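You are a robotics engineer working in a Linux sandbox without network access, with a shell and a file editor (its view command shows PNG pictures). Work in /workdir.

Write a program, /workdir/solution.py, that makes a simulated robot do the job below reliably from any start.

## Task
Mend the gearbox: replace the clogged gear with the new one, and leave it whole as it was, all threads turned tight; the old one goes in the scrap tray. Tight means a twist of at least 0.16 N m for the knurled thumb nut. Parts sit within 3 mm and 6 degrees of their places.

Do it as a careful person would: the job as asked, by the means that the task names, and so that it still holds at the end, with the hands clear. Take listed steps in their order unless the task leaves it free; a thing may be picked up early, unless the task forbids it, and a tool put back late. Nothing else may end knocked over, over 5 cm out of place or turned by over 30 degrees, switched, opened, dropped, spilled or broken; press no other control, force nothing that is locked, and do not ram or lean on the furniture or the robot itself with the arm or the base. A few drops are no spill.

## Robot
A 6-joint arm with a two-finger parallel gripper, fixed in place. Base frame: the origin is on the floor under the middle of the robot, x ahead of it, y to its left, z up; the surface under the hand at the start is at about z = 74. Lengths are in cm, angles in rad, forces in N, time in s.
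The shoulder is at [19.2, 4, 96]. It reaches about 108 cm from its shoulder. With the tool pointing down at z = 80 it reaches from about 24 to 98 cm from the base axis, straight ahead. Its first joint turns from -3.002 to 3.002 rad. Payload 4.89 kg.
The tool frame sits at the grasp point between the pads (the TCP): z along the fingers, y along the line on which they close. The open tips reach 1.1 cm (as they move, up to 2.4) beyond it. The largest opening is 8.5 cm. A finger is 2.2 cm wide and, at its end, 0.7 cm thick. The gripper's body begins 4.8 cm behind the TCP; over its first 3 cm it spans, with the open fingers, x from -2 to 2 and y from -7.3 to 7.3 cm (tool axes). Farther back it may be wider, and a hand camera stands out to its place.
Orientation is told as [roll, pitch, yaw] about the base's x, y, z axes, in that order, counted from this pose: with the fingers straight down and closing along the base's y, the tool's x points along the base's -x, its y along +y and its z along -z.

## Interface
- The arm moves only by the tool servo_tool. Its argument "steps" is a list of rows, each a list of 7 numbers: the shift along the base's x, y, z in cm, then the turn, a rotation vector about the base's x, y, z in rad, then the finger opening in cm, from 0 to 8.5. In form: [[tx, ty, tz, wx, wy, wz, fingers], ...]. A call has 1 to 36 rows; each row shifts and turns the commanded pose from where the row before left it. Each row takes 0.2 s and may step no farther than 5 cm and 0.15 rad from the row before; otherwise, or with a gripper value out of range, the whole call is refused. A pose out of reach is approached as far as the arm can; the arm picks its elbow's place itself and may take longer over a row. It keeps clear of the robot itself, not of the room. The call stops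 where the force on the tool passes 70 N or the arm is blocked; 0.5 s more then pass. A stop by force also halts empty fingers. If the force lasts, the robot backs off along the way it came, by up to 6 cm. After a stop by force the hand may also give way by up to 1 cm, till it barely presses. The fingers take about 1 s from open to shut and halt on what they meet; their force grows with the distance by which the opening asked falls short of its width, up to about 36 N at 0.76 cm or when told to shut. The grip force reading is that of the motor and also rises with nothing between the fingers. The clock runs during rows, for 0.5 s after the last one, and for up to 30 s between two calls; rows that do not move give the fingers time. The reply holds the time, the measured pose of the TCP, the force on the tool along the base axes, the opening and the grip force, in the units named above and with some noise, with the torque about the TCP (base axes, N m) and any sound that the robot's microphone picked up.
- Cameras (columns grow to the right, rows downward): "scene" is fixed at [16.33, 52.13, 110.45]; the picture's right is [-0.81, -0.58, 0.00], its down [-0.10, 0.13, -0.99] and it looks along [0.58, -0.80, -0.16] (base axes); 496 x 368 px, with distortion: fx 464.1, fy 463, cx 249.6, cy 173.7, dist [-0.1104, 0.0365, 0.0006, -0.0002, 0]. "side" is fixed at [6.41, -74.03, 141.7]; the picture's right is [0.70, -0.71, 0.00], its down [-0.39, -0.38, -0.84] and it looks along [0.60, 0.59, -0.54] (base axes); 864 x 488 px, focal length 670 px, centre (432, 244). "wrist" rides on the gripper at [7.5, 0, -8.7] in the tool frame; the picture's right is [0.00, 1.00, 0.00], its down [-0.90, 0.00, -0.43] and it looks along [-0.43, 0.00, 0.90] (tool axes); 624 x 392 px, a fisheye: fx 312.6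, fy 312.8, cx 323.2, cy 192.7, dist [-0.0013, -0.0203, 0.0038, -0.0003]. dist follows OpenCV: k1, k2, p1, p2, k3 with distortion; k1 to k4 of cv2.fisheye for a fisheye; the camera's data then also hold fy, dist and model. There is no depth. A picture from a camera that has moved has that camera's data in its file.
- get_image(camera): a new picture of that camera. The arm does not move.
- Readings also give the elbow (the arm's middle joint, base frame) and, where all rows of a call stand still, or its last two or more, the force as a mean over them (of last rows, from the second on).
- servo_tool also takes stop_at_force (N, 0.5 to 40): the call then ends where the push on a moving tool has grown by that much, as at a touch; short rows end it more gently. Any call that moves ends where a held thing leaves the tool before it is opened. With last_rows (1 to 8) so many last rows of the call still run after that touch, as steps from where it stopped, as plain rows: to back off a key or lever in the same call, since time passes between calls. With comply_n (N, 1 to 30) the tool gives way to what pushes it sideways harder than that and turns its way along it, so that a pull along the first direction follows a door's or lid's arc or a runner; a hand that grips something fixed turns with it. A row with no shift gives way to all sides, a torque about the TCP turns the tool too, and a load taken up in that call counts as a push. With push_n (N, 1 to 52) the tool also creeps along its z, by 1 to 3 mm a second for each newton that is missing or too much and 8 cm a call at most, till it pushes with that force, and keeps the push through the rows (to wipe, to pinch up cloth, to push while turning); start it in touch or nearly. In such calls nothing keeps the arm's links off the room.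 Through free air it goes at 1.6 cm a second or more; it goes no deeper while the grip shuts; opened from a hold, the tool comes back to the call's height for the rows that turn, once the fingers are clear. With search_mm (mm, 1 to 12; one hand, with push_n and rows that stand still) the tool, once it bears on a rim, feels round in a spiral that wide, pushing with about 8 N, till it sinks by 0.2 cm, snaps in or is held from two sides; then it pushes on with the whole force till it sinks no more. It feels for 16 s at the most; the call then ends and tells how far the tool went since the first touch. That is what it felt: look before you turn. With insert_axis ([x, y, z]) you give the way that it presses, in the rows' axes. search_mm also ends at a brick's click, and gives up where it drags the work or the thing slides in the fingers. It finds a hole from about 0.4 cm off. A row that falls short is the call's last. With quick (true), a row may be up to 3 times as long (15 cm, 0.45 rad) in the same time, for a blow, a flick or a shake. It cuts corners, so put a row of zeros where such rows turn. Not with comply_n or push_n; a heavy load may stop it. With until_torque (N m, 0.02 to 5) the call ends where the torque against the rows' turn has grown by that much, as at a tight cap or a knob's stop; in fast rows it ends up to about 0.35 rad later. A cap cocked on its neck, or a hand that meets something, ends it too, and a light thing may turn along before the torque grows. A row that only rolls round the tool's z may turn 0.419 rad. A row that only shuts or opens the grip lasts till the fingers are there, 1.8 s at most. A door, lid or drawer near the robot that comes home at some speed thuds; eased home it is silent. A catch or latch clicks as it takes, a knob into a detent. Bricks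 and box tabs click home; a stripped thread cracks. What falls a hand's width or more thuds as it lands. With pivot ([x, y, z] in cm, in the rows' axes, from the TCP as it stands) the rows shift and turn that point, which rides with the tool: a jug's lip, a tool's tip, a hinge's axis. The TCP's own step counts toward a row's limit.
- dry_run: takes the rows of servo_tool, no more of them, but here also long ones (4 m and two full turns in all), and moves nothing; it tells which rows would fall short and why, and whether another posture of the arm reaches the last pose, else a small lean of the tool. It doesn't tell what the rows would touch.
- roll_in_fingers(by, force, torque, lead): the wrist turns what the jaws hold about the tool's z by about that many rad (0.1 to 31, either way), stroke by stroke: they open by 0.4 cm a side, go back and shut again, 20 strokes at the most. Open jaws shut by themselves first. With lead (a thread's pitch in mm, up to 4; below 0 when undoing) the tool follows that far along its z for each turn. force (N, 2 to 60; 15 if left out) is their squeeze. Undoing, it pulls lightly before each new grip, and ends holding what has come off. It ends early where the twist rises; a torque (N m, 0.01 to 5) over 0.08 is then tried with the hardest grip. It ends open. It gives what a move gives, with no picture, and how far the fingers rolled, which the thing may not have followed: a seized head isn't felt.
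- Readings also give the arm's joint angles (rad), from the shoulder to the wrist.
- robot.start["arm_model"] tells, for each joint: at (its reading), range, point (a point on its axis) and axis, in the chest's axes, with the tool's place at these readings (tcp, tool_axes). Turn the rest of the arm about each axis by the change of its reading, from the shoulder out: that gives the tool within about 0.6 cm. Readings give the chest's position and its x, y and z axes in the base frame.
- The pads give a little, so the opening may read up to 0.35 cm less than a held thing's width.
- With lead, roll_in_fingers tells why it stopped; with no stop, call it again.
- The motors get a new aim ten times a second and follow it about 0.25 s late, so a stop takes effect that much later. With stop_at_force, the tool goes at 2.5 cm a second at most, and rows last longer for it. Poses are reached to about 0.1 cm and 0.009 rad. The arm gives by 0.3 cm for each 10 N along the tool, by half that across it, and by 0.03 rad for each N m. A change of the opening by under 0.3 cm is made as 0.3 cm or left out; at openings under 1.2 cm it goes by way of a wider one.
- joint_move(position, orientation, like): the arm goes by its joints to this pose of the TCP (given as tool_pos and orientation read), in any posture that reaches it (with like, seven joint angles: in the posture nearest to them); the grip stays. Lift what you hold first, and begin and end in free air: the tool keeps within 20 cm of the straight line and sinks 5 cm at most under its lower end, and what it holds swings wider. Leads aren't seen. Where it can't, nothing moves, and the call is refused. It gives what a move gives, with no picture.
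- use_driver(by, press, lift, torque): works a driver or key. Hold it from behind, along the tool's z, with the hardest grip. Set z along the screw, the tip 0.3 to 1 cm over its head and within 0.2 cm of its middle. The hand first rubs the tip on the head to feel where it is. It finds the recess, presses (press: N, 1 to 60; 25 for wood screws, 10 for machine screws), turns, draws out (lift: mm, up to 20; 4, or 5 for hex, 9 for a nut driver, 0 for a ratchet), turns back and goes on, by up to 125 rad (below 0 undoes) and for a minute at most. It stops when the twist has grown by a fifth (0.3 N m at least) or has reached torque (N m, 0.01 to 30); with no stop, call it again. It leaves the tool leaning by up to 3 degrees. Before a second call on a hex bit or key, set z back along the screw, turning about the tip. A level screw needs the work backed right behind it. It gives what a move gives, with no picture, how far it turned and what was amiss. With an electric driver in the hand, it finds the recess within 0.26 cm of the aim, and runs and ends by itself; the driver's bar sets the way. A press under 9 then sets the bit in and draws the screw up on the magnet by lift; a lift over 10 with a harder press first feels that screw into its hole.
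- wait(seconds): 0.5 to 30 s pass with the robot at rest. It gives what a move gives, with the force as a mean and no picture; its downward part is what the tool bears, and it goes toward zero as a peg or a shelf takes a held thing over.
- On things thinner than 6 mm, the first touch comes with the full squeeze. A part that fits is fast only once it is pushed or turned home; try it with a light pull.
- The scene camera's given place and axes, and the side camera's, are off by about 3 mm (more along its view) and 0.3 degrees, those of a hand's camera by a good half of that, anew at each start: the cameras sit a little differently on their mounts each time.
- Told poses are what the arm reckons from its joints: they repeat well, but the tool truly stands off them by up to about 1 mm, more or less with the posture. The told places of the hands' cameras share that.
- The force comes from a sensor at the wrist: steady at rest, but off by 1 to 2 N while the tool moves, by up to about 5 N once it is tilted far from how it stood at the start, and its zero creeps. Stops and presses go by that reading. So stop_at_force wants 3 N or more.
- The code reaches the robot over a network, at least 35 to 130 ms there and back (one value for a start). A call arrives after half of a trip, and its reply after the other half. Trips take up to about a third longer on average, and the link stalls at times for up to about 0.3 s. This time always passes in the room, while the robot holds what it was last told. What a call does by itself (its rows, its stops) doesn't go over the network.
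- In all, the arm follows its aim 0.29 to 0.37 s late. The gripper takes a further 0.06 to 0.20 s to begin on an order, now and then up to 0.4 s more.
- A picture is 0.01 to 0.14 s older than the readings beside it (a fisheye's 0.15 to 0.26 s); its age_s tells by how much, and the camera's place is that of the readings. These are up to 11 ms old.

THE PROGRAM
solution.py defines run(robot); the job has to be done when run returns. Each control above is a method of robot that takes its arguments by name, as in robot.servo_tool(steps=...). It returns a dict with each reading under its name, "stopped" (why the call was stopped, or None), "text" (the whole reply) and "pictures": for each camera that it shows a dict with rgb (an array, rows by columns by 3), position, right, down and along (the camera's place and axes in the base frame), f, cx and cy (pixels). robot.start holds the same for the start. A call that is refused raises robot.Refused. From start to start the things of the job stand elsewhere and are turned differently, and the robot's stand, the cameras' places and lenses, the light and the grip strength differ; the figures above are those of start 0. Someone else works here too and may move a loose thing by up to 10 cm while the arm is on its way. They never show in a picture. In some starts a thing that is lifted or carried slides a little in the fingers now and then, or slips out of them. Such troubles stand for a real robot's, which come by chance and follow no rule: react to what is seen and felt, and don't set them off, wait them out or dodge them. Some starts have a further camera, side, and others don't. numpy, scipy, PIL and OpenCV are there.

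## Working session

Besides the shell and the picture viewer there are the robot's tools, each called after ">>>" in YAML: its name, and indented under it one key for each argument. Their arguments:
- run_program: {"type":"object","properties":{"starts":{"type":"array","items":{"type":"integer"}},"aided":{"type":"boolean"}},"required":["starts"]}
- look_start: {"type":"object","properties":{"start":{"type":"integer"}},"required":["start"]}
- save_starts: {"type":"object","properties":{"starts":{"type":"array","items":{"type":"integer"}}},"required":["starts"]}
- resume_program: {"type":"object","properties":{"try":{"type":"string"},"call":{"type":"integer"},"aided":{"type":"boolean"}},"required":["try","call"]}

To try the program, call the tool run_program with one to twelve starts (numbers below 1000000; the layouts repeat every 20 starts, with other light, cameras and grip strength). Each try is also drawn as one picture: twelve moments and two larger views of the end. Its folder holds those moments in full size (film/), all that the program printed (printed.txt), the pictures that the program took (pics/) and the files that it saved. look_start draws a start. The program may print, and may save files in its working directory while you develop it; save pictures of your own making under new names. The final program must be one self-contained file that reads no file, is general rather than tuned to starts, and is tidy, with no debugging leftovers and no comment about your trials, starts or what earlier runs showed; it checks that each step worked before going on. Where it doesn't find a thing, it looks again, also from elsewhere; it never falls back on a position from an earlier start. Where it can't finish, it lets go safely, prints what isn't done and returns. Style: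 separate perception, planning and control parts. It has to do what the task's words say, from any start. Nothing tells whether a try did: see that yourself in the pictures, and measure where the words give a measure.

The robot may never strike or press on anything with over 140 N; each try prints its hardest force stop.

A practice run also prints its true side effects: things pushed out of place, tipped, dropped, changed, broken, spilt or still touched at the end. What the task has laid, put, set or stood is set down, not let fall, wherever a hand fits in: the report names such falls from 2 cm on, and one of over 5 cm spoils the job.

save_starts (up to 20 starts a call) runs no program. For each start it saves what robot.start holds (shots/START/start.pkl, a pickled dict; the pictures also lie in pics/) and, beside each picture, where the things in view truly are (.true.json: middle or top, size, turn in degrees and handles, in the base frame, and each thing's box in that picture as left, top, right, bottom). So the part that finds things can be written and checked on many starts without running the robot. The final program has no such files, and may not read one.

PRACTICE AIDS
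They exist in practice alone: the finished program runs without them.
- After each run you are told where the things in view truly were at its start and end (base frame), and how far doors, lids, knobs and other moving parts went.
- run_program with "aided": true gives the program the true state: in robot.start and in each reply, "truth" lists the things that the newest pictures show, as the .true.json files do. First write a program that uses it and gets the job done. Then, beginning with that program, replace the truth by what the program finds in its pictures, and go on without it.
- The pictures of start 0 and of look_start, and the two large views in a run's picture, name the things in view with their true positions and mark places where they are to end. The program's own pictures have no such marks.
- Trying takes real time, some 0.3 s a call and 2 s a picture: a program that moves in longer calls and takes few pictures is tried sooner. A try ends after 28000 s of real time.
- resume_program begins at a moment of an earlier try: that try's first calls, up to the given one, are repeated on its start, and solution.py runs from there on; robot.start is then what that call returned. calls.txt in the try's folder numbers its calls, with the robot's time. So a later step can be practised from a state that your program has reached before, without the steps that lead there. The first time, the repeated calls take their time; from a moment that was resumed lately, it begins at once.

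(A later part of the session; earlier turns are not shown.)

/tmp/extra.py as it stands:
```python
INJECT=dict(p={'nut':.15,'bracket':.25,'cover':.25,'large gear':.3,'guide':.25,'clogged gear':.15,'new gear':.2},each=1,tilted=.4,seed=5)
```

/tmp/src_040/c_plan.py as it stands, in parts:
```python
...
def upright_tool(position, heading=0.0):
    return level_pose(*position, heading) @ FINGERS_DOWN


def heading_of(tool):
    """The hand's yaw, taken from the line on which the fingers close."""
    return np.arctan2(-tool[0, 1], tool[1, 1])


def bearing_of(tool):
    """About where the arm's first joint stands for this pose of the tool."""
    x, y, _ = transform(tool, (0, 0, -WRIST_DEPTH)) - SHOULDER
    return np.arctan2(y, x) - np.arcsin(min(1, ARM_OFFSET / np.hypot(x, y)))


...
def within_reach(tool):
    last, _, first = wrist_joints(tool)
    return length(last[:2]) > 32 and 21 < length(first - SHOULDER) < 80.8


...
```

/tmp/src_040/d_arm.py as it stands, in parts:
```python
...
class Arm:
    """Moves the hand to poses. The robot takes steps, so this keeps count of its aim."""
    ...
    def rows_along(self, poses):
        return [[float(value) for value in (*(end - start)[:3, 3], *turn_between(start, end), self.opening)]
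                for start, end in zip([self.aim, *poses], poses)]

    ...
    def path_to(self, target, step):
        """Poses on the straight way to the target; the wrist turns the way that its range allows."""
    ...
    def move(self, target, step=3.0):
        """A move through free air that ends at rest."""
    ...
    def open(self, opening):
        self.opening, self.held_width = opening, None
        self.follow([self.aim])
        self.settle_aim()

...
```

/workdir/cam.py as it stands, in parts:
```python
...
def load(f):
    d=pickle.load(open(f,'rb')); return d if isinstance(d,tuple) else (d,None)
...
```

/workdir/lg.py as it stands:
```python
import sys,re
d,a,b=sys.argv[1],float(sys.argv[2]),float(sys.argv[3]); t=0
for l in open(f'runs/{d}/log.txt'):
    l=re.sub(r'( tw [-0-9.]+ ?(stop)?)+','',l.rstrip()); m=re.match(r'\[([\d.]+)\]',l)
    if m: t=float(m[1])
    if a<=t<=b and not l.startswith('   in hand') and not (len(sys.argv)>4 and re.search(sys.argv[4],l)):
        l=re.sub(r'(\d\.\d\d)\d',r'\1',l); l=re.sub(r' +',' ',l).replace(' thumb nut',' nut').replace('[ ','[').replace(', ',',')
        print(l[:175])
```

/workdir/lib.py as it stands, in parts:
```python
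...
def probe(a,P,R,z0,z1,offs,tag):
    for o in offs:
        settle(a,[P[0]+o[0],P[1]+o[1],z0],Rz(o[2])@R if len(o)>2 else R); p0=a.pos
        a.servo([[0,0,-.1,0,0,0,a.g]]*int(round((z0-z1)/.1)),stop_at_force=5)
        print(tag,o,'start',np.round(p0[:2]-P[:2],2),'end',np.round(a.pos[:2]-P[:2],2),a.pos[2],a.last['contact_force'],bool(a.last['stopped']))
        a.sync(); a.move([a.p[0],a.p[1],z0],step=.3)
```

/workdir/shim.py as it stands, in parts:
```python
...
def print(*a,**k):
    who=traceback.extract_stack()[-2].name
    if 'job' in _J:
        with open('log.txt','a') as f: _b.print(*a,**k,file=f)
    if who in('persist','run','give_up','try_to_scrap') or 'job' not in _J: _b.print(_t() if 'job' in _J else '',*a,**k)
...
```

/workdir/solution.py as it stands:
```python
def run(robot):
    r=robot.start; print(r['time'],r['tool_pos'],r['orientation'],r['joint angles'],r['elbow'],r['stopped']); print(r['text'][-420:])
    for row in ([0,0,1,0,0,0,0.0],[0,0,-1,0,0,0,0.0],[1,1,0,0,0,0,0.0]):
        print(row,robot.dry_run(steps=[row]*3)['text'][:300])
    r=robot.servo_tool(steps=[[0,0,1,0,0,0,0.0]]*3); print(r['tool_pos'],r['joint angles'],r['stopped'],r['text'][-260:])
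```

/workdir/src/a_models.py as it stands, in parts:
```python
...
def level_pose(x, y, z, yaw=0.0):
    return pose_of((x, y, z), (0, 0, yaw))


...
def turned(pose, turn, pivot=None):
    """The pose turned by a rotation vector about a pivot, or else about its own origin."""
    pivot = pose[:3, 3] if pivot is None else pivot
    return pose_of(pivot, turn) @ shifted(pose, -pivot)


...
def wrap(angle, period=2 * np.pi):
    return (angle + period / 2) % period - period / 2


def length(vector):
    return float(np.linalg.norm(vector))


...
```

```bash
cd /workdir && cat src/b_view.py
```

```text
# ======================================================================================
# Perception
# ======================================================================================

class Mount:
    """What is learnt about the hand camera: a shift and a turn off its told place, and by how
    many pixels bright areas spread into dark ones."""

    SPREAD = np.array([0.15, 0.15, 0.3, 0.004, 0.004, 0.004, 0.3])

    def __init__(self):
        self.error = np.zeros(7)


class View:
    """One picture of the hand camera, with its geometry and the hand that stands in it."""

    def __init__(self, picture, mount, hand, carried=()):
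        self.mount, self.hand, self.carried = mount, hand, carried
        self.told = np.eye(4)
        self.told[:3] = np.array([picture[k] for k in ("right", "down", "along", "position")]).T
        self.told[:3, :3] = Rotation.from_matrix(self.told[:3, :3]).as_matrix()
        self.rgb = cv2.GaussianBlur(np.asarray(picture["rgb"], np.float32), (0, 0), 0.6)
        self.focal = np.array([picture["f"], picture["fy"]])
        self.middle = np.array([picture["cx"], picture["cy"]]) - 0.5
        self.angles = np.linspace(0, 1.4, 1500)
        lens = np.polyval([*picture["dist"][::-1], 1], self.angles ** 2)
        self.radii = np.maximum.accumulate(self.angles * lens)

    @property
    def pose(self):
        return self.told @ pose_of(self.mount.error[:3], self.mount.error[3:6])

    @property
    def eye(self):
        return self.pose[:3, 3]

    def project(self, points):
        local = transform(inverse(self.pose), points)
        across = np.hypot(local[..., 0], local[..., 1]) + 1e-9
        radius = np.interp(np.arctan2(across, local[..., 2]), self.angles, self.radii, right=1e3)
        return self.middle + self.focal * local[..., :2] * (radius / across)[..., None]

    def rays(self, pixels):
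        flat = (np.asarray(pixels, float) - self.middle) / self.focal
        radius = np.hypot(flat[..., 0], flat[..., 1])[..., None] + 1e-9
        angle = np.interp(radius, self.radii, self.angles)
        return np.concatenate([flat * np.sin(angle) / radius, np.cos(angle)], -1) @ self.pose[:3, :3].T

    def on_level(self, pixels, height):
        """The points at this height that the pixels show."""
        rays = self.rays(pixels)
        return self.eye + rays * ((height - self.eye[2]) / np.minimum(rays[..., 2:], -1e-3))

    def shows(self, pixels, margin=6):
        """Whether the pixels lie well inside the picture and its lens circle."""
        inside = ((pixels >= margin) & (pixels < np.array(self.rgb.shape[1::-1]) - margin)).all(-1)
        return inside & (np.linalg.norm((pixels - self.middle) / self.focal, axis=-1) < 0.96)

    def cast(self, pixels, bodies):
        """The depth, the paint and the index of the body that each pixel should show."""
        rays, eye = self.rays(pixels), self.eye
        depth, paint = np.full(len(rays), np.inf), np.full(len(rays), TABLE)
        owner = np.full(len(rays), -1)
        for index, body in enumerate([*bodies, self.hand, *self.carried]):
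            centre, size = middle_of(body) - eye, length(body.shape.size)
            close = np.flatnonzero(centre @ centre - (rays @ centre) ** 2 < size ** 2 / 4)
            if len(close):
                hit, colour, _ = body.shape.cast(transform(inverse(body.pose), eye),
                                                 rays[close] @ body.pose[:3, :3])
                nearer = hit < depth[close]
                close = close[nearer]
                depth[close], paint[close], owner[close] = hit[nearer], colour[nearer], index
        return depth, paint, owner

    def pixels_round(self, points, margin=0, count=600):
        """An even grid of about so many pixels over the box in which the points appear."""
        corners = np.clip(self.project(points), 0, self.rgb.shape[1::-1])
        low, high = corners.min(0) - margin, corners.max(0) + margin
        step = max(1, int(np.sqrt(np.prod(high - low) / count)))
        grid = np.mgrid[int(low[0]):int(high[0]):step, int(low[1]):int(high[1]):step].reshape(2, -1).T
        return grid[self.shows(grid)]

    def explained(self, bodies):
        """The pixels whose colour is accounted for by the table, the hand or a body at or next to them."""
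        height, width = self.rgb.shape[:2]
        grid = np.moveaxis(np.mgrid[1:height:3, 1:width:3], 0, -1)[..., ::-1]
        depth, shown, _ = np.reshape(self.cast(grid.reshape(-1, 2), bodies), (3, *grid.shape[:2]))

        def near(region, cells):
            return cv2.resize(cv2.dilate(region.astype(np.uint8), disc(cells)), (width, height)) > 0

        found = np.zeros((height, width), bool)
        for paint in np.unique(shown):
            found |= near(shown == paint, 3) & self.masks.get(paint % END_FACE, True)
        # A thing as pale as the table or as red as the tray's floor still has an outline.
        tray_depth = np.where(shown == RED, -depth * self.rays(grid)[..., 2], 0)
        plain = (shown == TABLE) | (tray_depth > max(tray_depth.max() - TRAY_FLOOR - 0.05, 0))
        outlines = (np.linalg.norm(self.edges, axis=2) > 0.99) & ~near(~plain, 5)
        return found & (cv2.morphologyEx(outlines.astype(np.uint8), cv2.MORPH_CLOSE, disc(21)) == 0)

    @cached_property
    def edges(self):
        """The picture's edges as thin lines; see edge_field."""
        field = edge_field(self.rgb)
        thin = cv2.Canny(self.rgb.astype(np.uint8), 14, 20, L2gradient=True) > 0
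        return field * (thin / np.hypot(np.linalg.norm(field, axis=2), 3))[..., None].astype(np.float32)

    @cached_property
    def masks(self):
        """For each paint the pixels that could show it, judged against the table's colour."""
        brightness = self.rgb.mean(2)
        table = np.median(self.rgb[brightness > 0.6 * np.percentile(brightness, 90)], axis=0)
        relative = (self.rgb + 4) / (table + 4)
        hue, saturation, value = np.moveaxis(cv2.cvtColor(relative, cv2.COLOR_RGB2HSV), 2, 0)
        hue = wrap(hue, 360)
        warmth = np.log(relative[..., 0] / relative[..., 2])
        bare = (saturation < 0.25) & (warmth < 0.09) & (relative[..., 1] < 1.09 * relative[..., 2])
        surround = cv2.medianBlur(np.where(bare & (value > 0.7), 150 * value, 150).clip(0, 255).astype(np.uint8), 61)
        bare &= 150 * value < 1.12 * surround  # polished metal may mirror the lamps
        strong = (saturation > 0.45) & (value > 0.15)
        grey = ~(bare & (value > 0.4)) & (saturation < 0.4)
        return {TABLE: bare & (value > 0.4),
                GREEN: (saturation > 0.2) & (value > 0.16) & (hue > 100) & (hue < 175),
                ORANGE: strong & (hue > 12) & (hue < 31),
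                BRASS: (saturation > 0.3) & (value > 0.15) & (hue > 26) & (hue < 62),
                RED: strong & (np.abs(hue) < 13),
                CLOGGED: (saturation > 0.3) & (hue > -13) & (hue < 65) & ((hue < 13) | (value < 0.36)),
                BLACK: (value < 0.22) | (grey & (value < 0.65)),
                WHITE: grey & (value > 0.3),
                SILVER: saturation < 0.4}


def disc(diameter):
    steps = np.arange(diameter) - diameter // 2
    return (np.hypot(steps, steps[:, None]) < diameter / 2).astype(np.uint8)


def edge_field(image):
    """For each pixel a vector as long as the slope, at twice its angle: so either side may be bright."""
    across, down = (cv2.Sobel(image, -1, *order, scale=1 / 8) for order in ((1, 0), (0, 1)))
    xx, yy, xy = (across ** 2).sum(2), (down ** 2).sum(2), (across * down).sum(2)
    return np.dstack([xx - yy, 2 * xy]) / np.sqrt(xx + yy + 1e-6)[..., None]


def sample(image, pixels):
    """The image's values at pixel positions, which have any shape that ends in 2."""
    flat = pixels.reshape(-1, 2).astype(np.float32)
    padded = np.pad(flat, ((0, 1000 - len(flat) % 1000), (0, 0))).reshape(-1, 1000, 2)
    values = cv2.remap(image, padded, None, cv2.INTER_LINEAR, borderMode=cv2.BORDER_REPLICATE)
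    return values.reshape(-1, image.shape[2])[:len(flat)].reshape(*pixels.shape[:-1], image.shape[2])


Contour = namedtuple("Contour", "points pixels normals")


def visible_contour(view, body, others):
    """The points of a body's edges at which two different paints should meet in the view."""
    edges = body.shape.outlines(transform(inverse(body.pose), view.eye))
    world = transform(body.pose, edges[:, :3])
    pixels = view.project(world)
    along = view.project(world + 0.01 * edges[:, 3:] @ body.pose[:3, :3].T) - pixels
    normals = along[:, ::-1] * (1, -1) / (np.linalg.norm(along, axis=1, keepdims=True) + 1e-12)
    keep = np.flatnonzero(view.shows(pixels))
    probes = pixels[keep] + np.array([0, -0.7, 0.7, -2.5, 2.5])[:, None, None] * normals[keep]
    depth, paint, _ = view.cast(probes.reshape(-1, 2), [body, *others])
    depth, paint = depth.reshape(5, -1), paint.reshape(5, -1)
    unhidden = depth[0] > np.linalg.norm(world[keep] - view.eye, axis=1) - 0.03
    clean = (paint[1] != paint[2]) & (paint[1] == paint[3]) & (paint[2] == paint[4])
    keep = keep[unhidden & clean & (paint != HAND).all(0)]
    return Contour(edges[keep, :3], pixels[keep], normals[keep])


def nearest_edges(view, contour, reach):
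    """For each contour point the picture's edge across it: its offset, weight and bright side."""
    steps = np.arange(-reach - 1, reach + 1.01, 0.5)
    line = contour.pixels[:, None] + steps[:, None] * contour.normals[:, None]
    sideways = contour.normals[:, None, ::-1] * (1, -1)
    profile = sum(sample(view.rgb, line + side * sideways) for side in (-1, 0, 1)) / 3
    change = profile[:, 2:] - profile[:, :-2]
    slope = np.linalg.norm(change, axis=2) / np.sqrt(3)
    before, here, after = slope[:, :-2], slope[:, 1:-1], slope[:, 2:]
    appeal = np.sqrt(here) * ((here >= before) & (here > after)) * np.exp(-(steps[2:-2] / reach) ** 2)
    best = np.arange(len(appeal)), appeal.argmax(1)
    bend = np.minimum(before[best] - 2 * here[best] + after[best], -1e-6)
    offset = steps[2:-2][best[1]] + 0.25 * np.clip((before[best] - after[best]) / bend, -2, 2)
    weight = np.clip((here[best] - 2.5) / 8, 0, 1) * (appeal[best] > 0)
    return offset, weight, np.sign(change[:, 1:-1][best].sum(1))


# How far a thing may be shifted along and turned about x, y and z from where it is expected.
ON_TABLE = (1.0, 1.0, 0.002, 0.002, 0.002, 0.3)
ON_STUDS = (0.05, 0.05, 0.3, 0.01, 0.01, 0.01)
IN_FINGERS = (0.3, 0.03, 0.3, 0.003, 0.05, 0.01)
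ANYHOW = (0.5, 0.5, 0.5, 0.15, 0.15, 0.15)


def fit_pose(views, body, others, spread=ON_TABLE, axes=np.eye(3), reaches=(6, 4, 2, 2), learn=False):
    """Lays a body's contour on the edges in the views and returns its pose.

    spread tells how far the body may be shifted along and turned about the axes. With learn,
    the camera's mount is fitted too."""
    mount, pivot = views[0].mount, middle_of(body)
    prior = np.concatenate([spread, Mount.SPREAD]) if learn else np.array(spread)
    state = np.concatenate([np.zeros(6), mount.error]) if learn else np.zeros(6)

    def apply(values):
        if learn:
            mount.error = values[6:]
        return shifted(turned(body.pose, axes @ values[3:6], pivot), axes @ values[:3])

    def misfit(values):
        pose = apply(values)
        return np.concatenate(
            [((view.project(transform(pose, contour.points)) - contour.pixels) * contour.normals).sum(1)
             - offset - bright * mount.error[6]
             for view, contour, (offset, _, bright) in zip(views, contours, edges)])

    for reach in reaches:
        contours = [visible_contour(view, Body(body.shape, apply(state)), others) for view in views]
        edges = [nearest_edges(view, contour, reach) for view, contour in zip(views, contours)]
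        # Neighbouring points share their errors, so a whole view counts as few measurements.
        trust = np.concatenate([weight * 150 / (len(weight) + 30) for _, weight, _ in edges])
        residual = misfit(state)
        slopes = np.array([misfit(state + nudge) - residual for nudge in 1e-4 * np.eye(len(state))]) / 1e-4
        step = np.zeros(len(state))
        for scale in reach * np.array([1, 0.7, 0.5, 0.35, 0.3, 0.3]):
            weighted = slopes * trust / (1 + ((residual + step @ slopes) / scale) ** 2)
            step = -np.linalg.solve(weighted @ slopes.T + np.diag(prior ** -2.0),
                                    weighted @ residual + state / prior ** 2)
        state = state + step
    return apply(state)


def edge_support(views, body, others, aside=0):
    """The share of the body's contour that the pictures confirm, or of lines so many pixels aside."""
    contours = [visible_contour(view, body, others) for view in views]
    offset, weight, _ = np.hstack([nearest_edges(view, Contour(points, pixels + aside * normals, normals), 2.5)
                                   for view, (points, pixels, normals) in zip(views, contours)])
    return float(np.sum((np.abs(offset) < 1.3) & (weight > 0.15)) / (len(offset) + 4))


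def stands_out(views, body, others):
    """Whether a body's contour is confirmed far better than by chance, which is high on a fine pattern."""
    chance = np.mean([edge_support(views, body, others, aside) for aside in (-9, -6, 6, 9)])
    return edge_support(views, body, others) > chance + 0.3


def colour_support(views, body, others):
    """The share of the body's coloured area that has its colour in the pictures."""
    agreeing = []
    for view in views:
        pixels = view.pixels_round(transform(body.pose, body.shape.hull))
        _, paint, owner = view.cast(pixels, [body, *others])
        agreeing += [view.masks[colour][y, x]
                     for (x, y), colour in zip(pixels[owner == 0], paint[owner == 0] % END_FACE)
                     if colour in view.masks]
    return float(np.sum(agreeing) / (len(agreeing) + 4))


Sighting = namedtuple("Sighting", "pose edges colour")


def sighting(views, body, others, **options):
    """The body's pose as fitted to the views, with the evidence for it."""
    body = Body(body.shape, fit_pose(views, body, others, **options))
    return Sighting(body.pose, edge_support(views, body, others), colour_support(views, body, others))


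def convincing(seen):
    return seen is not None and seen.edges > 0.55 and seen.colour > 0.3


def merit(seen):
    return seen.edges + 0.3 * seen.colour


def polished(views, shape, seen, others, spread=ON_TABLE):
    """Fits a sighting anew from a few pixels off to each side for as long as that improves it."""
    step = 6 * length(seen.pose[:3, 3] - views[0].eye) / views[0].focal[0]
    while 0.3 < seen.edges < 0.85:
        rival = max((sighting(views, Body(shape, shifted(seen.pose, (x, y, 0))), others, spread=spread)
                     for x, y in ((step, 0), (-step, 0), (0, step), (0, -step))), key=merit)
        if merit(rival) < merit(seen) + 0.03:
            break
        seen = rival
    return seen


def patches(mask, thinnest, gap):
    """The pixels of each patch in a mask; thin streaks are left out, and gaps are bridged."""
    mask = cv2.morphologyEx(mask.astype(np.uint8), cv2.MORPH_OPEN, disc(max(3, int(thinnest) | 1)))
    labels = ndimage.label(ndimage.maximum_filter(mask, int(gap) | 1))[0] * mask
    found = [np.argwhere(labels[window] == label)[:, ::-1] + (window[1].start, window[0].start)
             for label, window in enumerate(ndimage.find_objects(labels), 1)]
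    return [pixels for pixels in found if len(pixels) > 12]


def bulk(region, radius):
    """A region without whatever is too narrow for a disc of this radius."""
    return ndimage.distance_transform_edt(ndimage.distance_transform_edt(region) <= radius) <= radius


def resting_points(view, pixel, height, others, level):
    """Where along a pixel's ray a thing of this middle height may rest: on a body, and on the table."""
    line = np.linspace(view.eye, view.on_level(pixel, level + height), 150)
    gaps = clearance(line, others)
    return [*line[gaps < height][:1], *line[-1:][[gaps.min() > -0.2]]]


def suspects(view, shape, paint, others, level):
    """The points at which the view shows an unexplained patch of the paint that suits the shape."""
    mask = view.masks[paint] & ~view.explained(others)
    mask[mask] = view.shows(np.argwhere(mask)[:, ::-1])
    size = length(shape.size)
    span = size * view.focal[0] / (view.eye[2] - level)
    jutting = mask & ~bulk(~bulk(view.masks[TABLE] & ~mask, 0.25 * span), 0.5 * span)
    found = []
    for pixels in patches(mask, 0, 0.25 * span) + patches(mask, 0.12 * span, 0) + patches(jutting, 0.2 * span, 0):
        for point in resting_points(view, pixels.mean(0), shape.centre[2], others, level):
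            extent = length(np.ptp(view.on_level(pixels, point[2]), axis=0))
            if 0.3 * size < extent < 2 * size and all(length(point - other) > 0.4 * size for other in found):
                found.append(point)
    return found


class Matcher:
    """Slides pictures of a shape over the edges and the paint that the views show round a point."""

    SPAN, REACH = 17, 14  # in cells, to each side: the shape's picture, and how far it slides

    def __init__(self, views, shape, paint, others, level, point):
        self.shape, self.paint, self.level, self.point = shape, paint, level, point
        self.cell = length(shape.size) / 30
        steps = self.cell * np.arange(-self.REACH, self.REACH + 1)
        self.shifts = np.array(list(product(steps, steps, steps if len(views) > 1 else [0])))
        self.windows = [self.window(view, others) for view in views]

    def window(self, view, others):
        """A view's evidence on a grid of cells, the rays for the shape's picture and each shift's cell."""
        centre, reach = view.project(self.point), self.REACH
        stride = self.cell * view.focal[0] / length(self.point - view.eye)
        steps = stride * np.arange(-self.SPAN - reach, self.SPAN + reach + 1)
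        pixels = centre + np.dstack(np.meshgrid(steps, steps))
        colour = np.where(view.masks[self.paint], 0.25 * ~view.explained(others), -0.15)
        evidence = np.dstack([2 * stride * view.edges, colour]).astype(np.float32)
        evidence = sample(cv2.GaussianBlur(evidence, (0, 0), 0.8 * stride), pixels) * view.shows(pixels)[..., None]
        inner = pixels[reach:-reach, reach:-reach].reshape(-1, 2)
        cells = np.round((view.project(self.point + self.shifts) - centre) / stride).astype(int)
        return view.eye, view.rays(inner), view.cast(inner, others)[0], evidence, np.clip(cells + reach, 0, 2 * reach)

    def match(self, attitude):
        """The best score of the shape in this attitude, and its pose then."""
        pose = shifted(attitude, self.point - transform(attitude, self.shape.centre))
        sunk = self.level - bottom_of(Body(self.shape, pose)) - self.shifts[:, 2]
        side, scores = 2 * self.SPAN + 1, -50 * np.maximum(sunk / self.cell - 1, 0)
        for eye, rays, hidden_from, evidence, cells in self.windows:
            depth, paint, solid = self.shape.cast(transform(inverse(pose), eye), rays @ pose[:3, :3])
            sharp = self.shape.sharp[solid] & (paint != BORE)
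            layers = np.c_[paint % END_FACE == self.paint, paint == BORE, sharp, sharp & (paint >= END_FACE)]
            layers = (layers & (depth < hidden_from)[:, None]).reshape(side, side, -1).astype(np.float32)
            outline = edge_field(layers[..., 1:].copy())
            fits = cv2.matchTemplate(evidence, np.dstack([outline, layers[..., 0]]), cv2.TM_CCORR)
            scores = scores + fits[cells[:, 1], cells[:, 0]] - 0.15 * np.linalg.norm(outline, axis=2).sum()
        return scores.max(), shifted(pose, self.shifts[scores.argmax()])

    def swung(self, match):
        """The best match that small turns lead to from this one."""
        for angle in (0.2, 0.2, 0.1):
            for turn in angle * np.vstack([np.eye(3), -np.eye(3)]):
                match = max(match, self.match(turned(match[1], turn)), key=score_of)
        return match


def score_of(match):
    return match[0]


def best_of(matches, count):
    return sorted(matches, key=score_of)[-count:]


def seen_on_table(view, shape, paint, attitudes, level, others, point):
    """The best sighting of a shape that stands upright on the table near the point, or None."""
    matcher = Matcher([view], shape, paint, others, level, np.array([*point[:2], level + shape.centre[2]]))
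    seen = [sighting([view], Body(shape, pose), others) for _, pose in best_of(map(matcher.match, attitudes), 5)]
    seen = [polished([view], shape, candidate, others) for candidate in sorted(seen, key=merit)[-2:]]
    return max(filter(convincing, seen), key=merit, default=None)


def settled(kind, pose, level):
    """The pose in which the part rests on the level, if it is close to this one; or else None."""
    shape, axis = kind.shape, pose[:3, 2]
    lean = min(np.abs(kind.leans), key=lambda lean: abs(lean - tilt_of(pose)))
    rest = turned(pose, (lean - tilt_of(pose)) * unit(np.cross(UP, axis) + 1e-9))
    rest = resting(Body(shape, rest), (*transform(pose, shape.centre)[:2], level))
    close = abs(lean - tilt_of(pose)) < 0.25 and abs(bottom_of(Body(shape, pose)) - level) < 0.5
    return rest if close else None


def overlap(body, others):
    """The share of a body that lies inside the others."""
    return (clearance(transform(body.pose, body.shape.filling), others) < -0.05).mean()


def supported(body, others, level):
    """Whether a body neither floats nor sinks into the table or into the others."""
    height, gaps = bottom_of(body) - level, clearance(transform(body.pose, body.shape.skeleton[::3]), others)
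    return height > -0.35 and min(height, gaps.min()) < 0.6 and overlap(body, others) < 0.1


def seen_anyhow(views, kind, level, others, point):
    """The best sighting of a part that lies near the point in any way and on anything, or None."""
    shape = kind.shape
    for _ in range(2):
        matcher = Matcher(views, shape, kind.paint, others, level, point)
        matches = [matcher.match(attitude)
                   for attitude in attitudes(kind.leans, kind.symmetry) + any_attitudes(kind.symmetry)]
        top_score, pose = max(matches, key=score_of)
        point = transform(pose, shape.centre)
        if length(point - matcher.point) < 1.2:
            break

    def worth(seen):
        return (seen.edges + 0.5 * matcher.match(seen.pose)[0] / max(top_score, 1)
                - 3 * overlap(Body(shape, seen.pose), others))

    seen = []
    for quarters in range(3 if HALF in kind.leans else 2):  # a small gear is the same upside down
        alike = [match for match in matches if round(tilt_of(match[1]) / QUARTER) == quarters]
        seen += [sighting(views, Body(shape, matcher.swung(match)[1]), others, spread=ANYHOW)
                 for match in best_of(alike, 4)]
    seen = [polished(views, shape, candidate, others, ANYHOW) for candidate in sorted(seen, key=worth)[-3:]]
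    rests = [settled(kind, candidate.pose, level) for candidate in seen]
    rests = [sighting(views, Body(shape, pose), others) for pose in rests if pose is not None]
    ranked = [(worth(candidate) + bonus, candidate) for group, bonus in ((seen, 0), (rests, 0.1))
              for candidate in filter(convincing, group) for body in [Body(shape, candidate.pose)]
              if supported(body, others, level) and stands_out(views, body, others)]
    return max(ranked, key=score_of, default=(0, None))[1]


class TableMap:
    """Where bare table was last seen, and where it was ever seen."""

    CELL, STEEPEST, TALLEST = 0.5, 1.8, 28

    def __init__(self):
        self.cells = np.moveaxis(np.mgrid[10:110:self.CELL, -85:70:self.CELL], 0, -1)
        self.bare = np.zeros(self.cells.shape[:2], bool)
        self.ever_bare = self.bare.copy()
        self.skyline = np.full(self.bare.shape, self.TALLEST)

    def update(self, view, level, bodies):
        points = np.dstack([self.cells, np.full(self.bare.shape, level)])
        pixels = view.project(points)
        seen = view.shows(pixels) & (np.linalg.norm(points - view.eye, axis=2) < 2 * (view.eye[2] - level))
        hidden = np.zeros_like(seen)
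        hidden[seen] = np.isfinite(view.cast(pixels[seen], bodies)[0])
        seen &= ~ndimage.binary_dilation(hidden, iterations=3)
        seen[seen] = sample(view.rgb, pixels[seen])[:, 1] < 250
        columns, rows = np.round(pixels[seen]).astype(int).T
        self.bare[seen] = view.masks[TABLE][rows, columns]
        self.ever_bare |= self.bare
        self.skyline = self.bound_heights()

    def bound_heights(self):
        """How high things may stand: nothing on the open table, and ever more the farther from it."""
        labels, _ = ndimage.label(ndimage.binary_opening(self.ever_bare, np.ones((3, 3))))
        table = labels == np.bincount(labels.ravel(), minlength=2)[1:].argmax() + 1
        holes, _ = ndimage.label(~table)
        table |= (np.bincount(holes.ravel()) * self.CELL ** 2 < 400)[holes]
        return np.minimum(ndimage.distance_transform_edt(~table) * self.CELL * self.STEEPEST, self.TALLEST)

    def room(self):
        """The distance of each cell from the nearest one that isn't known to be bare."""
        specks_removed = ndimage.binary_opening(~self.bare, np.ones((2, 2)))
        return ndimage.distance_transform_edt(np.pad(~specks_removed, 1))[1:-1, 1:-1] * self.CELL

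    def under(self, points):
        """The indices of the cells under the points."""
        index = np.round((np.asarray(points)[..., :2] - self.cells[0, 0]) / self.CELL).astype(int)
        return tuple(np.clip(index, 0, np.array(self.bare.shape) - 1).T)

    def covered_share(self, points):
        """The share of the points that lie over something other than bare table."""
        return 1 - self.bare[self.under(points)].mean()
```

```bash
cd /workdir && ls runs/041_start123 | head -30; sed -n 296,325p runs/041_start123/calls.txt | cut -c1-330; cat resume.py; cat build.sh; cat shim.py | head -150
```

```text
calls.txt
film
film.png
log.txt
p001.pkl
p002.pkl
p003.pkl
p004.pkl
p005.pkl
p006.pkl
p007.pkl
p008.pkl
p009.pkl
p010.pkl
p011.pkl
p012.pkl
p013.pkl
p014.pkl
p015.pkl
p016.pkl
p017.pkl
p018.pkl
p019.pkl
p020.pkl
p021.pkl
p022.pkl
p023.pkl
p024.pkl
p025.pkl
p026.pkl
296 654.9 s servo_tool
297 654.9 s get_image
298 658.5 s servo_tool
299 666.3 s servo_tool
300 667.6 s servo_tool
301 669.6 s servo_tool
302 672.7 s servo_tool
303 674.8 s servo_tool
304 676.0 s servo_tool
305 678.8 s servo_tool
306 686.7 s servo_tool
307 689.3 s servo_tool
308 690.4 s servo_tool
309 691.3 s servo_tool
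310 692.3 s servo_tool
311 693.2 s servo_tool
312 694.2 s servo_tool
313 695.1 s servo_tool
314 696.1 s servo_tool
315 697.0 s servo_tool
"""python3 resume.py RUN STATE [extra code] -> builds solution.py resuming from that state; prints the call number"""
import sys,pickle,base64,zlib,re,subprocess
run,name=sys.argv[1:3]
st=pickle.load(open(f'{run}/{name}.pkl','rb'))[1]
calls=[(int(l.split()[0]),float(l.split()[1]),l.split()[3]) for l in open(f'{run}/calls.txt') if re.match(r'\d+ [\d.]+ s',l)]
n=min(calls,key=lambda c:abs(c[1]-st['time']))
open('/tmp/extra.py','w').write(f"import base64,zlib\nRESUME=pickle.loads(zlib.decompress(base64.b64decode({base64.b64encode(zlib.compress(pickle.dumps(st)))!r})))\n"+(sys.argv[3] if len(sys.argv)>3 else '')+'\n')
subprocess.run(['./build.sh','dev','/tmp/extra.py'])
print('state time',st['time'],st['step'],'-> call',n)
#!/bin/sh
cd /workdir; cat src/*.py > solution.py
[ "$1" = final ] || cat shim.py >> solution.py
[ -n "$2" ] && cat $2 >> solution.py
python3 -m pyflakes solution.py 2>/dev/null; python3 -c "import solution" && wc -l solution.py


# ---- dev shim
import pickle, functools, time as _time, traceback
np.set_printoptions(precision=3,suppress=True,linewidth=170)
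_J={}
import builtins as _b
def print(*a,**k):
    who=traceback.extract_stack()[-2].name
    if 'job' in _J:
        with open('log.txt','a') as f: _b.print(*a,**k,file=f)
    if who in('persist','run','give_up','try_to_scrap') or 'job' not in _J: _b.print(_t() if 'job' in _J else '',*a,**k)
def _d(T): return f'{T[:3,3]} yaw {yaw_of(T):.3f} tilt {tilt_of(T):.3f}'
def _t(): return f"[{_J['job'].arm.reading['time']:.1f}]"
def _truth(name):
    key={'large gear':'reduction','fan bracket':'fan','first thumb nut':'nut','second thumb nut':'nut'}.get(name,name)
    return [(t.get('centre',t.get('top')),t.get('yaw'),t.get('tilt')) for t in _J.get('truth',[]) if key in t['name']]
def _wrap(cls,name,after=None,before=None):
    f=getattr(cls,name)
    @functools.wraps(f)
    def g(self,*a,**k):
        if before: before(self,*a,**k)
        r=f(self,*a,**k)
        if after: after(self,r,*a,**k)
        return r
    setattr(cls,name,g)
def _state(j):
    s=j.scene
    return dict(time=j.arm.reading['time'],width=j.arm.width,tool=j.arm.pose,aim=j.arm.aim,opening=j.arm.opening,held_width=j.arm.held_width,mount=j.lookout.mount.error.copy(),frame=s.frame,level=s.level,truth=_J.get('truth',[]),
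        held=s.held and s.held.name,grasp=s.grasp and tuple(s.grasp),bare=np.packbits(s.map.bare),ever=np.packbits(s.map.ever_bare),parts={q.name:{k:v for k,v in vars(q).items() if k not in('kind','name','seat')} for q in s.parts},
        step=j.steps[0][0] if j.steps else 'end',left=len(j.steps),caller=[f.name for f in traceback.extract_stack()[-7:-2]])
def _restore(j,st):
    s=j.scene; j.arm.aim,j.arm.opening,j.arm.held_width=st['aim'],st['opening'],st['held_width']; j.lookout.mount.error=st['mount']; s.frame,s.level=st['frame'],st['level']
    s.map.bare=np.unpackbits(st['bare'])[:s.map.bare.size].reshape(s.map.bare.shape).astype(bool)
    s.map.ever_bare=np.unpackbits(st['ever'])[:s.map.bare.size].reshape(s.map.bare.shape).astype(bool); s.map.skyline=s.map.bound_heights()
    for q in s.parts:
        vars(q).update(st['parts'][q.name])
        if q.name==st['held']: s.held=q
    s.grasp=st['grasp'] and Grasp(*st['grasp']); del j.steps[:len(j.steps)-st['left']]
def _picture(self):
    r=self.robot.get_image(camera='wrist'); _J['truth']=r.get('truth',[]); p=r['pictures']['wrist']; _J['n']=_J.get('n',0)+1
    st=_state(_J['job']); st['time']=r.get('time',st['time'])
    pickle.dump((p,st),open(f"p{_J['n']:03d}.pkl",'wb')); return p
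Arm.picture=_picture
def _init(s,r,*a):
    _J.update(job=s)
    if 'RESUME' in globals(): _restore(s,RESUME)
    def logged(title,f):
        def g(part):
            _J['s']=_J.get('s',0)+1; pickle.dump((None,_state(s)),open(f"s{_J['s']:02d}.pkl",'wb')); print(_t(),f"== s{_J['s']:02d}",title); return f(part)
        return g
    s.steps=[(t,logged(t,f),p) for t,f,p in s.steps][:globals().get('MAX_STEPS',99)]
_wrap(Job,'__init__',after=_init)
_wrap(Lookout,'measure_gearbox',after=lambda s,r,b:print(_t(),'gearbox',r,_d(s.scene.frame) if r else '',s.mount.error))
_wrap(Lookout,'adopt_level',after=lambda s,r,l:print(_t(),'felt',round(l,3),_d(s.scene.frame),s.mount.error))
_sg=sighting
def sighting(views,body,others,**k):
    r=_sg(views,body,others,**k); c=traceback.extract_stack()[-2].name
    if c in('confirm','in_fingers'): print(f"   p{_J['n']} {c}: d {middle_of(Body(body.shape,r.pose))-middle_of(body)} w {turn_between(body.pose,r.pose)} e {r.edges:.2f} c {r.colour:.2f}")
    return r
_sa=seen_anyhow
def seen_anyhow(views,kind,level,others,point):
    t=_time.time(); r=_sa(views,kind,level,others,point)
    print(f"   p{_J['n']} anyhow {len(views)} views at {point}:",r and f'{middle_of(Body(kind.shape,r.pose))} yaw {yaw_of(r.pose):.2f} tilt {tilt_of(r.pose):.2f} e {r.edges:.2f} c {r.colour:.2f}',f'cpu {_time.time()-t:.0f}'); return r
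_wrap(Lookout,'leads',after=lambda s,r,v,p,*a:traceback.extract_stack()[-3].name=='locate' and print(f"   p{_J['n']} leads {p.name}:",np.round(r,1).tolist(),_truth(p.name)))
_wrap(Job,'take_by_plan',after=lambda s,r,p,*a:print(_t(),'  free grasp',p.name,'w',s.scene.grasp.width,'lean',round(HALF-tilt_of(s.scene.grasp.tool),2),'heading',round(heading_of(s.scene.grasp.tool),2),'-> tilt',round(tilt_of(r),2),'lean',round(HALF-tilt_of(r@inverse(s.scene.grasp.grip)),2)))
_wrap(Lookout,'on_seat',after=lambda s,r,v,p,*a:print(f"   p{_J['n']} on_seat {p.name}: d {(r.pose-s.scene.seat_of(p))[:3,3]} w {turn_between(s.scene.seat_of(p),r.pose)} e {r.edges:.2f} c {r.colour:.2f}",_truth(p.name)))
_wrap(Lookout,'spot',after=lambda s,r,v,p,*a:print(f"   p{_J['n']} spot {p.name}:",r and f'{_d(r.pose)} e {r.edges:.2f} c {r.colour:.2f}'))
_wrap(Lookout,'locate',after=lambda s,r,p,*a:print(_t(),'located',p.name,middle_of(p.at(p.pose)),f'yaw {yaw_of(p.pose):.3f} tilt {tilt_of(p.pose):.2f}',_truth(p.name)))
_wrap(Lookout,'in_fingers',after=lambda s,r:print('   in hand, expected',middle_of(s.scene.held.at(s.arm.pose@s.scene.grasp.grip)),_truth(s.scene.held.name)))
_wrap(Arm,'grip',after=lambda s,r,w:traceback.extract_stack()[-3].name!='regrip' and print(_t(),'grip',s.width,s.reading['gripper_force'],'miss',(s.pose-s.aim)[:3,3]))
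_wrap(Arm,'feel',after=lambda s,r,h,f,**k:r and print(_t(),f'  touch({f}) at',s.reading['tool_pos'],'left',round(s.height-h,2),s.reading['contact_force']))
_wrap(Arm,'spin',after=lambda s,r,a,*x,**k:(r or abs(a+.15)<1e-9) and print(' tw',s.twist,'stop' if r else '',end=''))
_wrap(Job,'follows_pull',after=lambda s,r:(r or traceback.extract_stack()[-3].name!='unscrew') and print(_t(),'  pull',r,s.arm.height,s.arm.reading['contact_force']))
_wrap(Job,'note_drop',before=lambda s:print(_t(),'DROP',s.scene.held.name,'at',s.arm.reading['tool_pos'],s.arm.reading['stopped'],s.arm.reading['text'][-120:].replace('\n',' ')))
_follow=Arm.follow
def _inject(self,poses,**stops):
    j=_J.get('job'); cfg=globals().get('INJECT')
    if cfg and j.scene.held and not j.scene.held.mounted and not stops and length((poses[-1]-self.aim)[:3,3])>3 and len(poses)>3 and max(self.aim[2,3],poses[-1][2,3])>88:
        rng=_J.setdefault('rng',np.random.default_rng(int(np.asarray(self.robot.start['pictures']['wrist']['rgb']).sum())+cfg.get('seed',0)))
        name=j.scene.held.name; done=_J.setdefault('dropped',[])
        if done.count(name)<cfg.get('each',1) and len(done)<cfg.get('most',99) and rng.random()<cfg['p'].get(name.split()[-1] if 'gear'!=name.split()[-1] else name,0):
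            done.append(name); k=int(rng.integers(1,len(poses)-1)); _follow(self,poses[:k])
            axis=unit(np.r_[rng.normal(size=2),0])*(rng.random()<cfg.get('tilted',.6))*rng.uniform(.2,.7)*(self.aim[2,3]>91); base=self.aim
            _follow(self,[turned(base,axis*s) for s in np.linspace(.15,1,7)])
            self.opening=min(8.5,self.width+2); self.held_width=None
            _follow(self,[shifted(self.aim,(p-base)[:3,3]) for p in poses[k:k+3]]+[]); _follow(self,[self.aim]*3); _follow(self,[turned(self.aim,-axis*s) for s in np.linspace(.15,1,7)])
            raise Dropped('injected')
    return _follow(self,poses,**stops)
Arm.follow=_inject
```

```bash
cd /workdir && sed -n 304,310p runs/041_start123/calls.txt; python3 lg.py runs/041_start123 610 700 | cut -c1-220 | tail -40; ls runs/041_start123/film | head -20
```

```text
304 676.0 s servo_tool
305 678.8 s servo_tool
306 686.7 s servo_tool
307 689.3 s servo_tool
308 690.4 s servo_tool
309 691.3 s servo_tool
310 692.3 s servo_tool
00_0s.png
01_33s.png
02_73s.png
03_98s.png
04_123s.png
05_154s.png
06_225s.png
07_284s.png
08_359s.png
09_445s.png
10_623s.png
11_697s.pngTraceback (most recent call last):
  File "/workdir/lg.py", line 3, in <module>
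    for l in open(f'runs/{d}/log.txt'):
             ~~~~^^^^^^^^^^^^^^^^^^^^^
FileNotFoundError: [Errno 2] No such file or directory: 'runs/runs/041_start123/log.txt'
```

```bash
cd /workdir && python3 lg.py 041_start123 610 700 | cut -c1-220 | tail -40
```

```text
[615.9] DROP large gear at [46.65,-40.16,91.57] None of: [4.01,-1.92] chest position: [-0.01,0.01,95.99] chest axes: [[1.0,0.0,0.0],[0.0,1.0,0.0],[0.0,0.0,1.0]]
[617.0] == s10 take off the large gear
 p32 leads large gear: [[53.3,-33.4,74.9],[69.9,-29.3,74.9],[73.1,8.7,74.9]] [([53.0,-33.5,74.9],-117.0,180)]
 p35 anyhow 3 views at [53.07 -33.45 74.88]: [53.05 -33.51 74.88] yaw -1.33 tilt 3.14 e 0.96 c 0.91 cpu 4
[643.0] located large gear [53.05 -33.51 74.88] yaw -1.33 tilt 3.14 [([53.0,-33.5,74.9],-117.0,180)]
 p36 confirm: d [0.05 0.02 -0. ] w [-0. 0. 0.] e 0.89 c 0.92
[654.9] located large gear [53.09 -33.49 74.88] yaw -1.33 tilt 3.14 [([53.0,-33.5,74.9],-117.0,180)]
[674.8] grip 5.08 38.0 miss [0.00 0.05 0.02]
[676.0] free grasp large gear w 5.05 lean 0.79 heading 3.11 -> tilt 1.23 lean 1.13
take off the large gear: the arm fell short of its goal
[690.4] == s11 take off the large gear
take off the large gear: the arm fell short of its goal
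[691.3] == s12 take off the large gear
take off the large gear: the arm fell short of its goal
[692.3] == s13 take off the large gear
take off the large gear: the arm fell short of its goal
[693.2] == s14 take off the large gear
take off the large gear: the arm fell short of its goal
[694.2] == s15 take off the large gear
take off the large gear: the arm fell short of its goal
[695.1] == s16 take off the large gear
take off the large gear: the arm fell short of its goal
The hand couldn't be cleared: the arm fell short of its goal.
Stopped: no success in 8 attempts. Not done: take off the large gear,take off the filament guide,scrap the clogged gear,fit the new gear,fit the filament guide,fit the large g
```

View /workdir/runs/041_start123/film/11_697s.png

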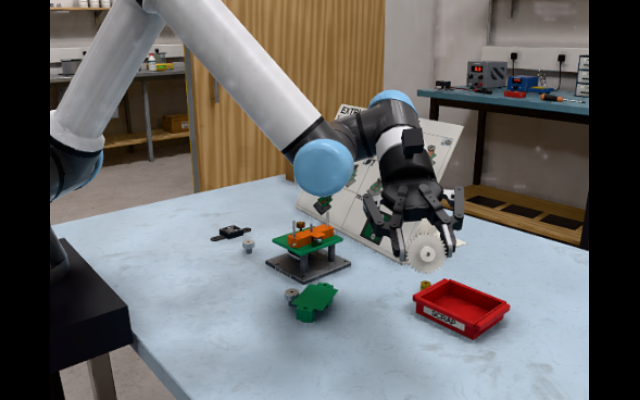

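```bash
cd /workdir && cat src/a_models.py src/b_view.py src/c_plan.py src/d_arm.py > solution.py && cat >> solution.py <<'EOF'

import pickle
def run(robot):
    arm = Arm(robot)
    arm.move(upright_tool((58, -15, 92)))
    rng = np.random.default_rng(1)
    out = []
    while len(out) < 500:
        pos = np.array([rng.uniform(35, 80), rng.uniform(-55, 25), rng.choice([76.0, 92.0, 96.0])])
        if length(pos[:2]) < 44:
            continue
        a = rng.uniform(0, 2 * np.pi)
        lean = rng.uniform(0.6, 1.35)
        tool = turned(upright_tool(pos, rng.uniform(-np.pi, np.pi)), lean * np.array([np.cos(a), np.sin(a), 0]))
        if not (within_reach(tool) and abs(wrap(bearing_of(tool) - heading_of(tool))) < 2.8):
            continue
        path = arm.path_to(tool, 3.0)
        if len(path) > 36:
            path = [path[i] for i in np.linspace(0, len(path) - 1, 36).round().astype(int)]
        try:
            r = robot.dry_run(steps=arm.rows_along(path))
            text = r["text"]
        except robot.Refused as e:
            text = "REFUSED " + str(e)
        out.append((tool, len(path), text))
    pickle.dump(out, open("probe.pkl", "wb"))
    print(out[0][2])
EOF
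python3 -c "import solution"
```

```text
(no output)
```

>>> run_program:
  starts: [0]

```text
start 0: the program ran to its end; ended at 30 s after 501 calls; force stops 0; side effects: none; picture: runs/050_start0/film.png
truly, at the start (base frame, cm): new gear middle [63.8, -30.4, 74.7], turned 106.0 degrees; filament guide middle [63.0, -15.7, 80.7], turned -90.0 degrees; large reduction gear middle [63.0, -15.0, 82.4], turned -90.0 degrees; gear cover middle [63.0, -15.0, 82.6], turned -90.0 degrees; bracket fan middle [63.0, -15.0, 84.4], turned -90.0 degrees; knurled thumb nut middle [58.8, -15.0, 85.2], turned -90.0 degrees; knurled thumb nut middle [67.2, -15.0, 85.2], turned -90.0 degrees; clogged gear middle [63.0, -15.0, 80.5], turned -90.0 degrees; scrap tray top [69.0, -45.0, 74.4], turned -90.0 degrees
truly, at the end (base frame, cm): new gear middle [63.8, -30.4, 74.7], turned 106.0 degrees; filament guide middle [63.0, -15.7, 80.7], turned -90.0 degrees; large reduction gear middle [63.0, -15.0, 82.4], turned -90.0 degrees; gear cover middle [63.0, -15.0, 82.6], turned -90.0 degrees; bracket fan middle [63.0, -15.0, 84.4], turned -90.0 degrees; knurled thumb nut middle [58.8, -15.0, 85.2], turned -90.0 degrees; knurled thumb nut middle [67.2, -15.0, 85.2], turned -90.0 degrees; clogged gear middle [63.0, -15.0, 80.5], turned -90.0 degrees; scrap tray top [69.0, -45.0, 74.4], turned -90.0 degrees; leaflet middle [91.9, -10.9, 87.3], turned -99.0 degrees; scrap tray middle [69.0, -45.0, 75.5], turned -90.0 degrees
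every row is in reach
```

```bash
cd /workdir && cat > /tmp/an.py <<'EOF'
import pickle,collections,re,numpy as np
from solution import *
out=pickle.load(open('runs/050_start0/probe.pkl','rb'))
c=collections.Counter(re.sub(r'[-\d.]+','#',t)[:110] for _,_,t in out)
for k,v in c.most_common(12): print(v,k)
rows=[]
for tool,n,t in out:
    side=level_pose(0,0,0,bearing_of(tool))[:3,1]; fwd=level_pose(0,0,0,bearing_of(tool))[:3,0]
    rows.append((tool[:3,2]@side,tool[:3,2]@fwd,wrap(bearing_of(tool)-heading_of(tool)),length(tool[:2,3]),tool[2,3],t))
for r in sorted(rows,key=lambda r:r[0]):
    if 'every row' not in r[5]: print(np.round(r[:5],2),r[5][:200].replace('\n',' '))
ok=np.array([r[:5] for r in rows if 'every row' in r[5]])
print(np.sort(ok[:,0])[:30].round(2))
EOF
python3 /tmp/an.py | cut -c1-230 | head -90
```

```text
476 every row is in reach
4 would fall short: row #, #, # (row #: the arm would meet the robot's body; short by # cm and # rad; no clear p
3 would fall short: row # (row #: joint # at its end (# is at the shoulder); short by # cm and # rad; another po
3 would fall short: row #, #, #, #, # (row #: joint # at its end (# is at the shoulder); short by # cm and # rad
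3 would fall short: row #, #, #, #, # (row #: the arm would meet the robot's body; short by # cm and # rad; no c
2 would fall short: row #, #, # (row #: joint # at its end (# is at the shoulder); short by # cm and # rad; anot
2 would fall short: row #, #, #, #, #, #, # (row #: joint # at its end (# is at the shoulder); short by # cm and
2 would fall short: row #, #, #, # (row #: joint # at its end (# is at the shoulder); short by # cm and # rad; a
1 would fall short: row #, # (row #: joint # at its end (# is at the shoulder); short by # cm and # rad; another
1 would fall short: row # (row #: the arm would meet the robot's body; short by # cm and # rad; no clear posture
1 would fall short: row #, #, #, #, #, # (row #: joint # at its end (# is at the shoulder); short by # cm and # 
1 would fall short: row #, #, #, #, #, #, # (row #: the arm would meet the robot's body; short by # cm and # rad
[-9.70e-01 -4.00e-02 -1.53e+00  4.81e+01  9.20e+01] would fall short: row 21, 22, 23 (row 21: the arm would meet the robot's body; short by 0.7 cm and 0.052 rad; no clear posture reaches the last pose from here; it does with the t
[-0.96 -0.11  2.64 51.77 92.  ] would fall short: row 35, 36 (row 35: joint 6 at its end (1 is at the shoulder); short by 0.6 cm and 0.087 rad; another posture of the arm reaches the last pose)
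[-0.96  0.15 -1.78 49.64 96.  ] would fall short: row 29, 30, 31, 32, 33, 34, 35 (row 29: the arm would meet the robot's body; short by 0.7 cm and 0.07 rad; no clear posture reaches the last pose from here; it does with the tool t
[-0.92 -0.18 -1.58 74.33 96.  ] would fall short: row 28, 29 (row 28: the arm would meet the robot's body; short by 0.4 cm and 0.052 rad; no clear posture reaches the last pose from here; it does with the tool turned by [-0.244, 0
[-0.91 -0.24  2.27 54.84 92.  ] would fall short: row 36 (row 36: joint 6 at its end (1 is at the shoulder); short by 0.3 cm and 0.07 rad; another posture of the arm reaches the last pose)
[-0.89  0.24 -2.69 46.19 76.  ] would fall short: row 32, 33, 34, 35, 36 (row 32: joint 6 at its end (1 is at the shoulder); short by 0.4 cm and 0.07 rad; another posture of the arm reaches the last pose)
[-0.89 -0.17 -1.8  70.43 76.  ] would fall short: row 28, 29, 30, 31, 32 (row 28: the arm would meet the robot's body; short by 0.5 cm and 0.052 rad; no clear posture reaches the last pose from here; it does with the tool turned b
[-0.88  0.   -1.68 66.19 76.  ] would fall short: row 28, 29, 30 (row 28: the arm would meet the robot's body; short by 0.5 cm and 0.035 rad; no clear posture reaches the last pose from here; it does with the tool turned by [0.087
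[-8.800e-01  5.000e-02 -1.790e+00  7.583e+01  9.200e+01] would fall short: row 27, 28, 29 (row 27: the arm would meet the robot's body; short by 0.6 cm and 0.052 rad; no clear posture reaches the last pose from here; it does with 
[-8.700e-01 -3.000e-02 -1.670e+00  4.626e+01  9.200e+01] would fall short: row 30, 31, 32 (row 30: the arm would meet the robot's body; short by 0.5 cm and 0.052 rad; no clear posture reaches the last pose from here; it does with 
[-0.86 -0.33 -1.93 64.6  96.  ] would fall short: row 26 (row 26: the arm would meet the robot's body; short by 0.5 cm and 0.035 rad; no clear posture reaches the last pose from here; it does with the tool turned by [0.07, -0.227,
[-0.71  0.65 -2.59 68.63 76.  ] would fall short: row 30, 31, 32, 33, 34, 35, 36 (row 30: joint 6 at its end (1 is at the shoulder); short by 0.9 cm and 0.105 rad; another posture of the arm reaches the last pose)
[-0.68  0.64 -2.69 58.98 96.  ] would fall short: row 31, 32, 33, 34, 35, 36 (row 31: joint 6 at its end (1 is at the shoulder); short by 1.3 cm and 0.157 rad; another posture of the arm reaches the last pose)
[-0.67 -0.7   2.5  65.07 96.  ] would fall short: row 34, 35, 36 (row 34: joint 6 at its end (1 is at the shoulder); short by 0.6 cm and 0.14 rad; another posture of the arm reaches the last pose)
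[-0.54 -0.71  2.76 60.73 96.  ] would fall short: row 32, 33, 34, 35 (row 32: joint 6 at its end (1 is at the shoulder); short by 0.6 cm and 0.052 rad; another posture of the arm reaches the last pose)
[ 0.51 -0.8  -2.63 44.58 92.  ] would fall short: row 33 (row 33: joint 6 at its end (1 is at the shoulder); short by 0.5 cm and 0.052 rad; another posture of the arm reaches the last pose)
[ 0.53 -0.77 -2.63 66.45 92.  ] would fall short: row 26 (row 26: joint 6 at its end (1 is at the shoulder); short by 1.0 cm and 0.07 rad; another posture of the arm reaches the last pose)
[ 0.63  0.62 -2.36 58.99 76.  ] would fall short: row 17, 18, 19, 20, 21 (row 17: the arm would meet the robot's body; short by 0.6 cm and 0.035 rad; no clear posture reaches the last pose from here; it does with the tool turned b
[ 0.63 -0.73 -2.58 45.26 76.  ] would fall short: row 26, 27, 28, 29, 30 (row 26: joint 6 at its end (1 is at the shoulder); short by 0.7 cm and 0.087 rad; another posture of the arm reaches the last pose)
[ 0.66  0.7   2.57 68.06 92.  ] would fall short: row 32, 33, 34, 35, 36 (row 32: joint 6 at its end (1 is at the shoulder); short by 0.4 cm and 0.052 rad; another posture of the arm reaches the last pose)
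[ 0.7  -0.66 -2.59 63.57 92.  ] would fall short: row 30, 31, 32, 33, 34, 35, 36 (row 30: joint 6 at its end (1 is at the shoulder); short by 0.2 cm and 0.052 rad; another posture of the arm reaches the last pose)
[ 0.73  0.42  2.49 58.   76.  ] would fall short: row 32, 33, 34, 35, 36 (row 32: the arm would meet the robot's body; short by 0.5 cm and 0.07 rad; no clear posture reaches the last pose from here; it does with the tool turned by
[ 0.81  0.45  2.5  63.68 76.  ] would fall short: row 34, 35, 36 (row 34: joint 6 at its end (1 is at the shoulder); short by 0.6 cm and 0.105 rad; another posture of the arm reaches the last pose)
[ 0.84 -0.36 -2.61 68.96 96.  ] would fall short: row 25, 26, 27, 28 (row 25: joint 6 at its end (1 is at the shoulder); short by 0.8 cm and 0.07 rad; another posture of the arm reaches the last pose)
[-0.95 -0.95 -0.94 -0.94 -0.92 -0.91 -0.91 -0.9  -0.9  -0.9  -0.9  -0.9
 -0.88 -0.87 -0.87 -0.87 -0.86 -0.86 -0.85 -0.85 -0.85 -0.84 -0.84 -0.84
 -0.84 -0.84 -0.83 -0.83 -0.83 -0.83]
```

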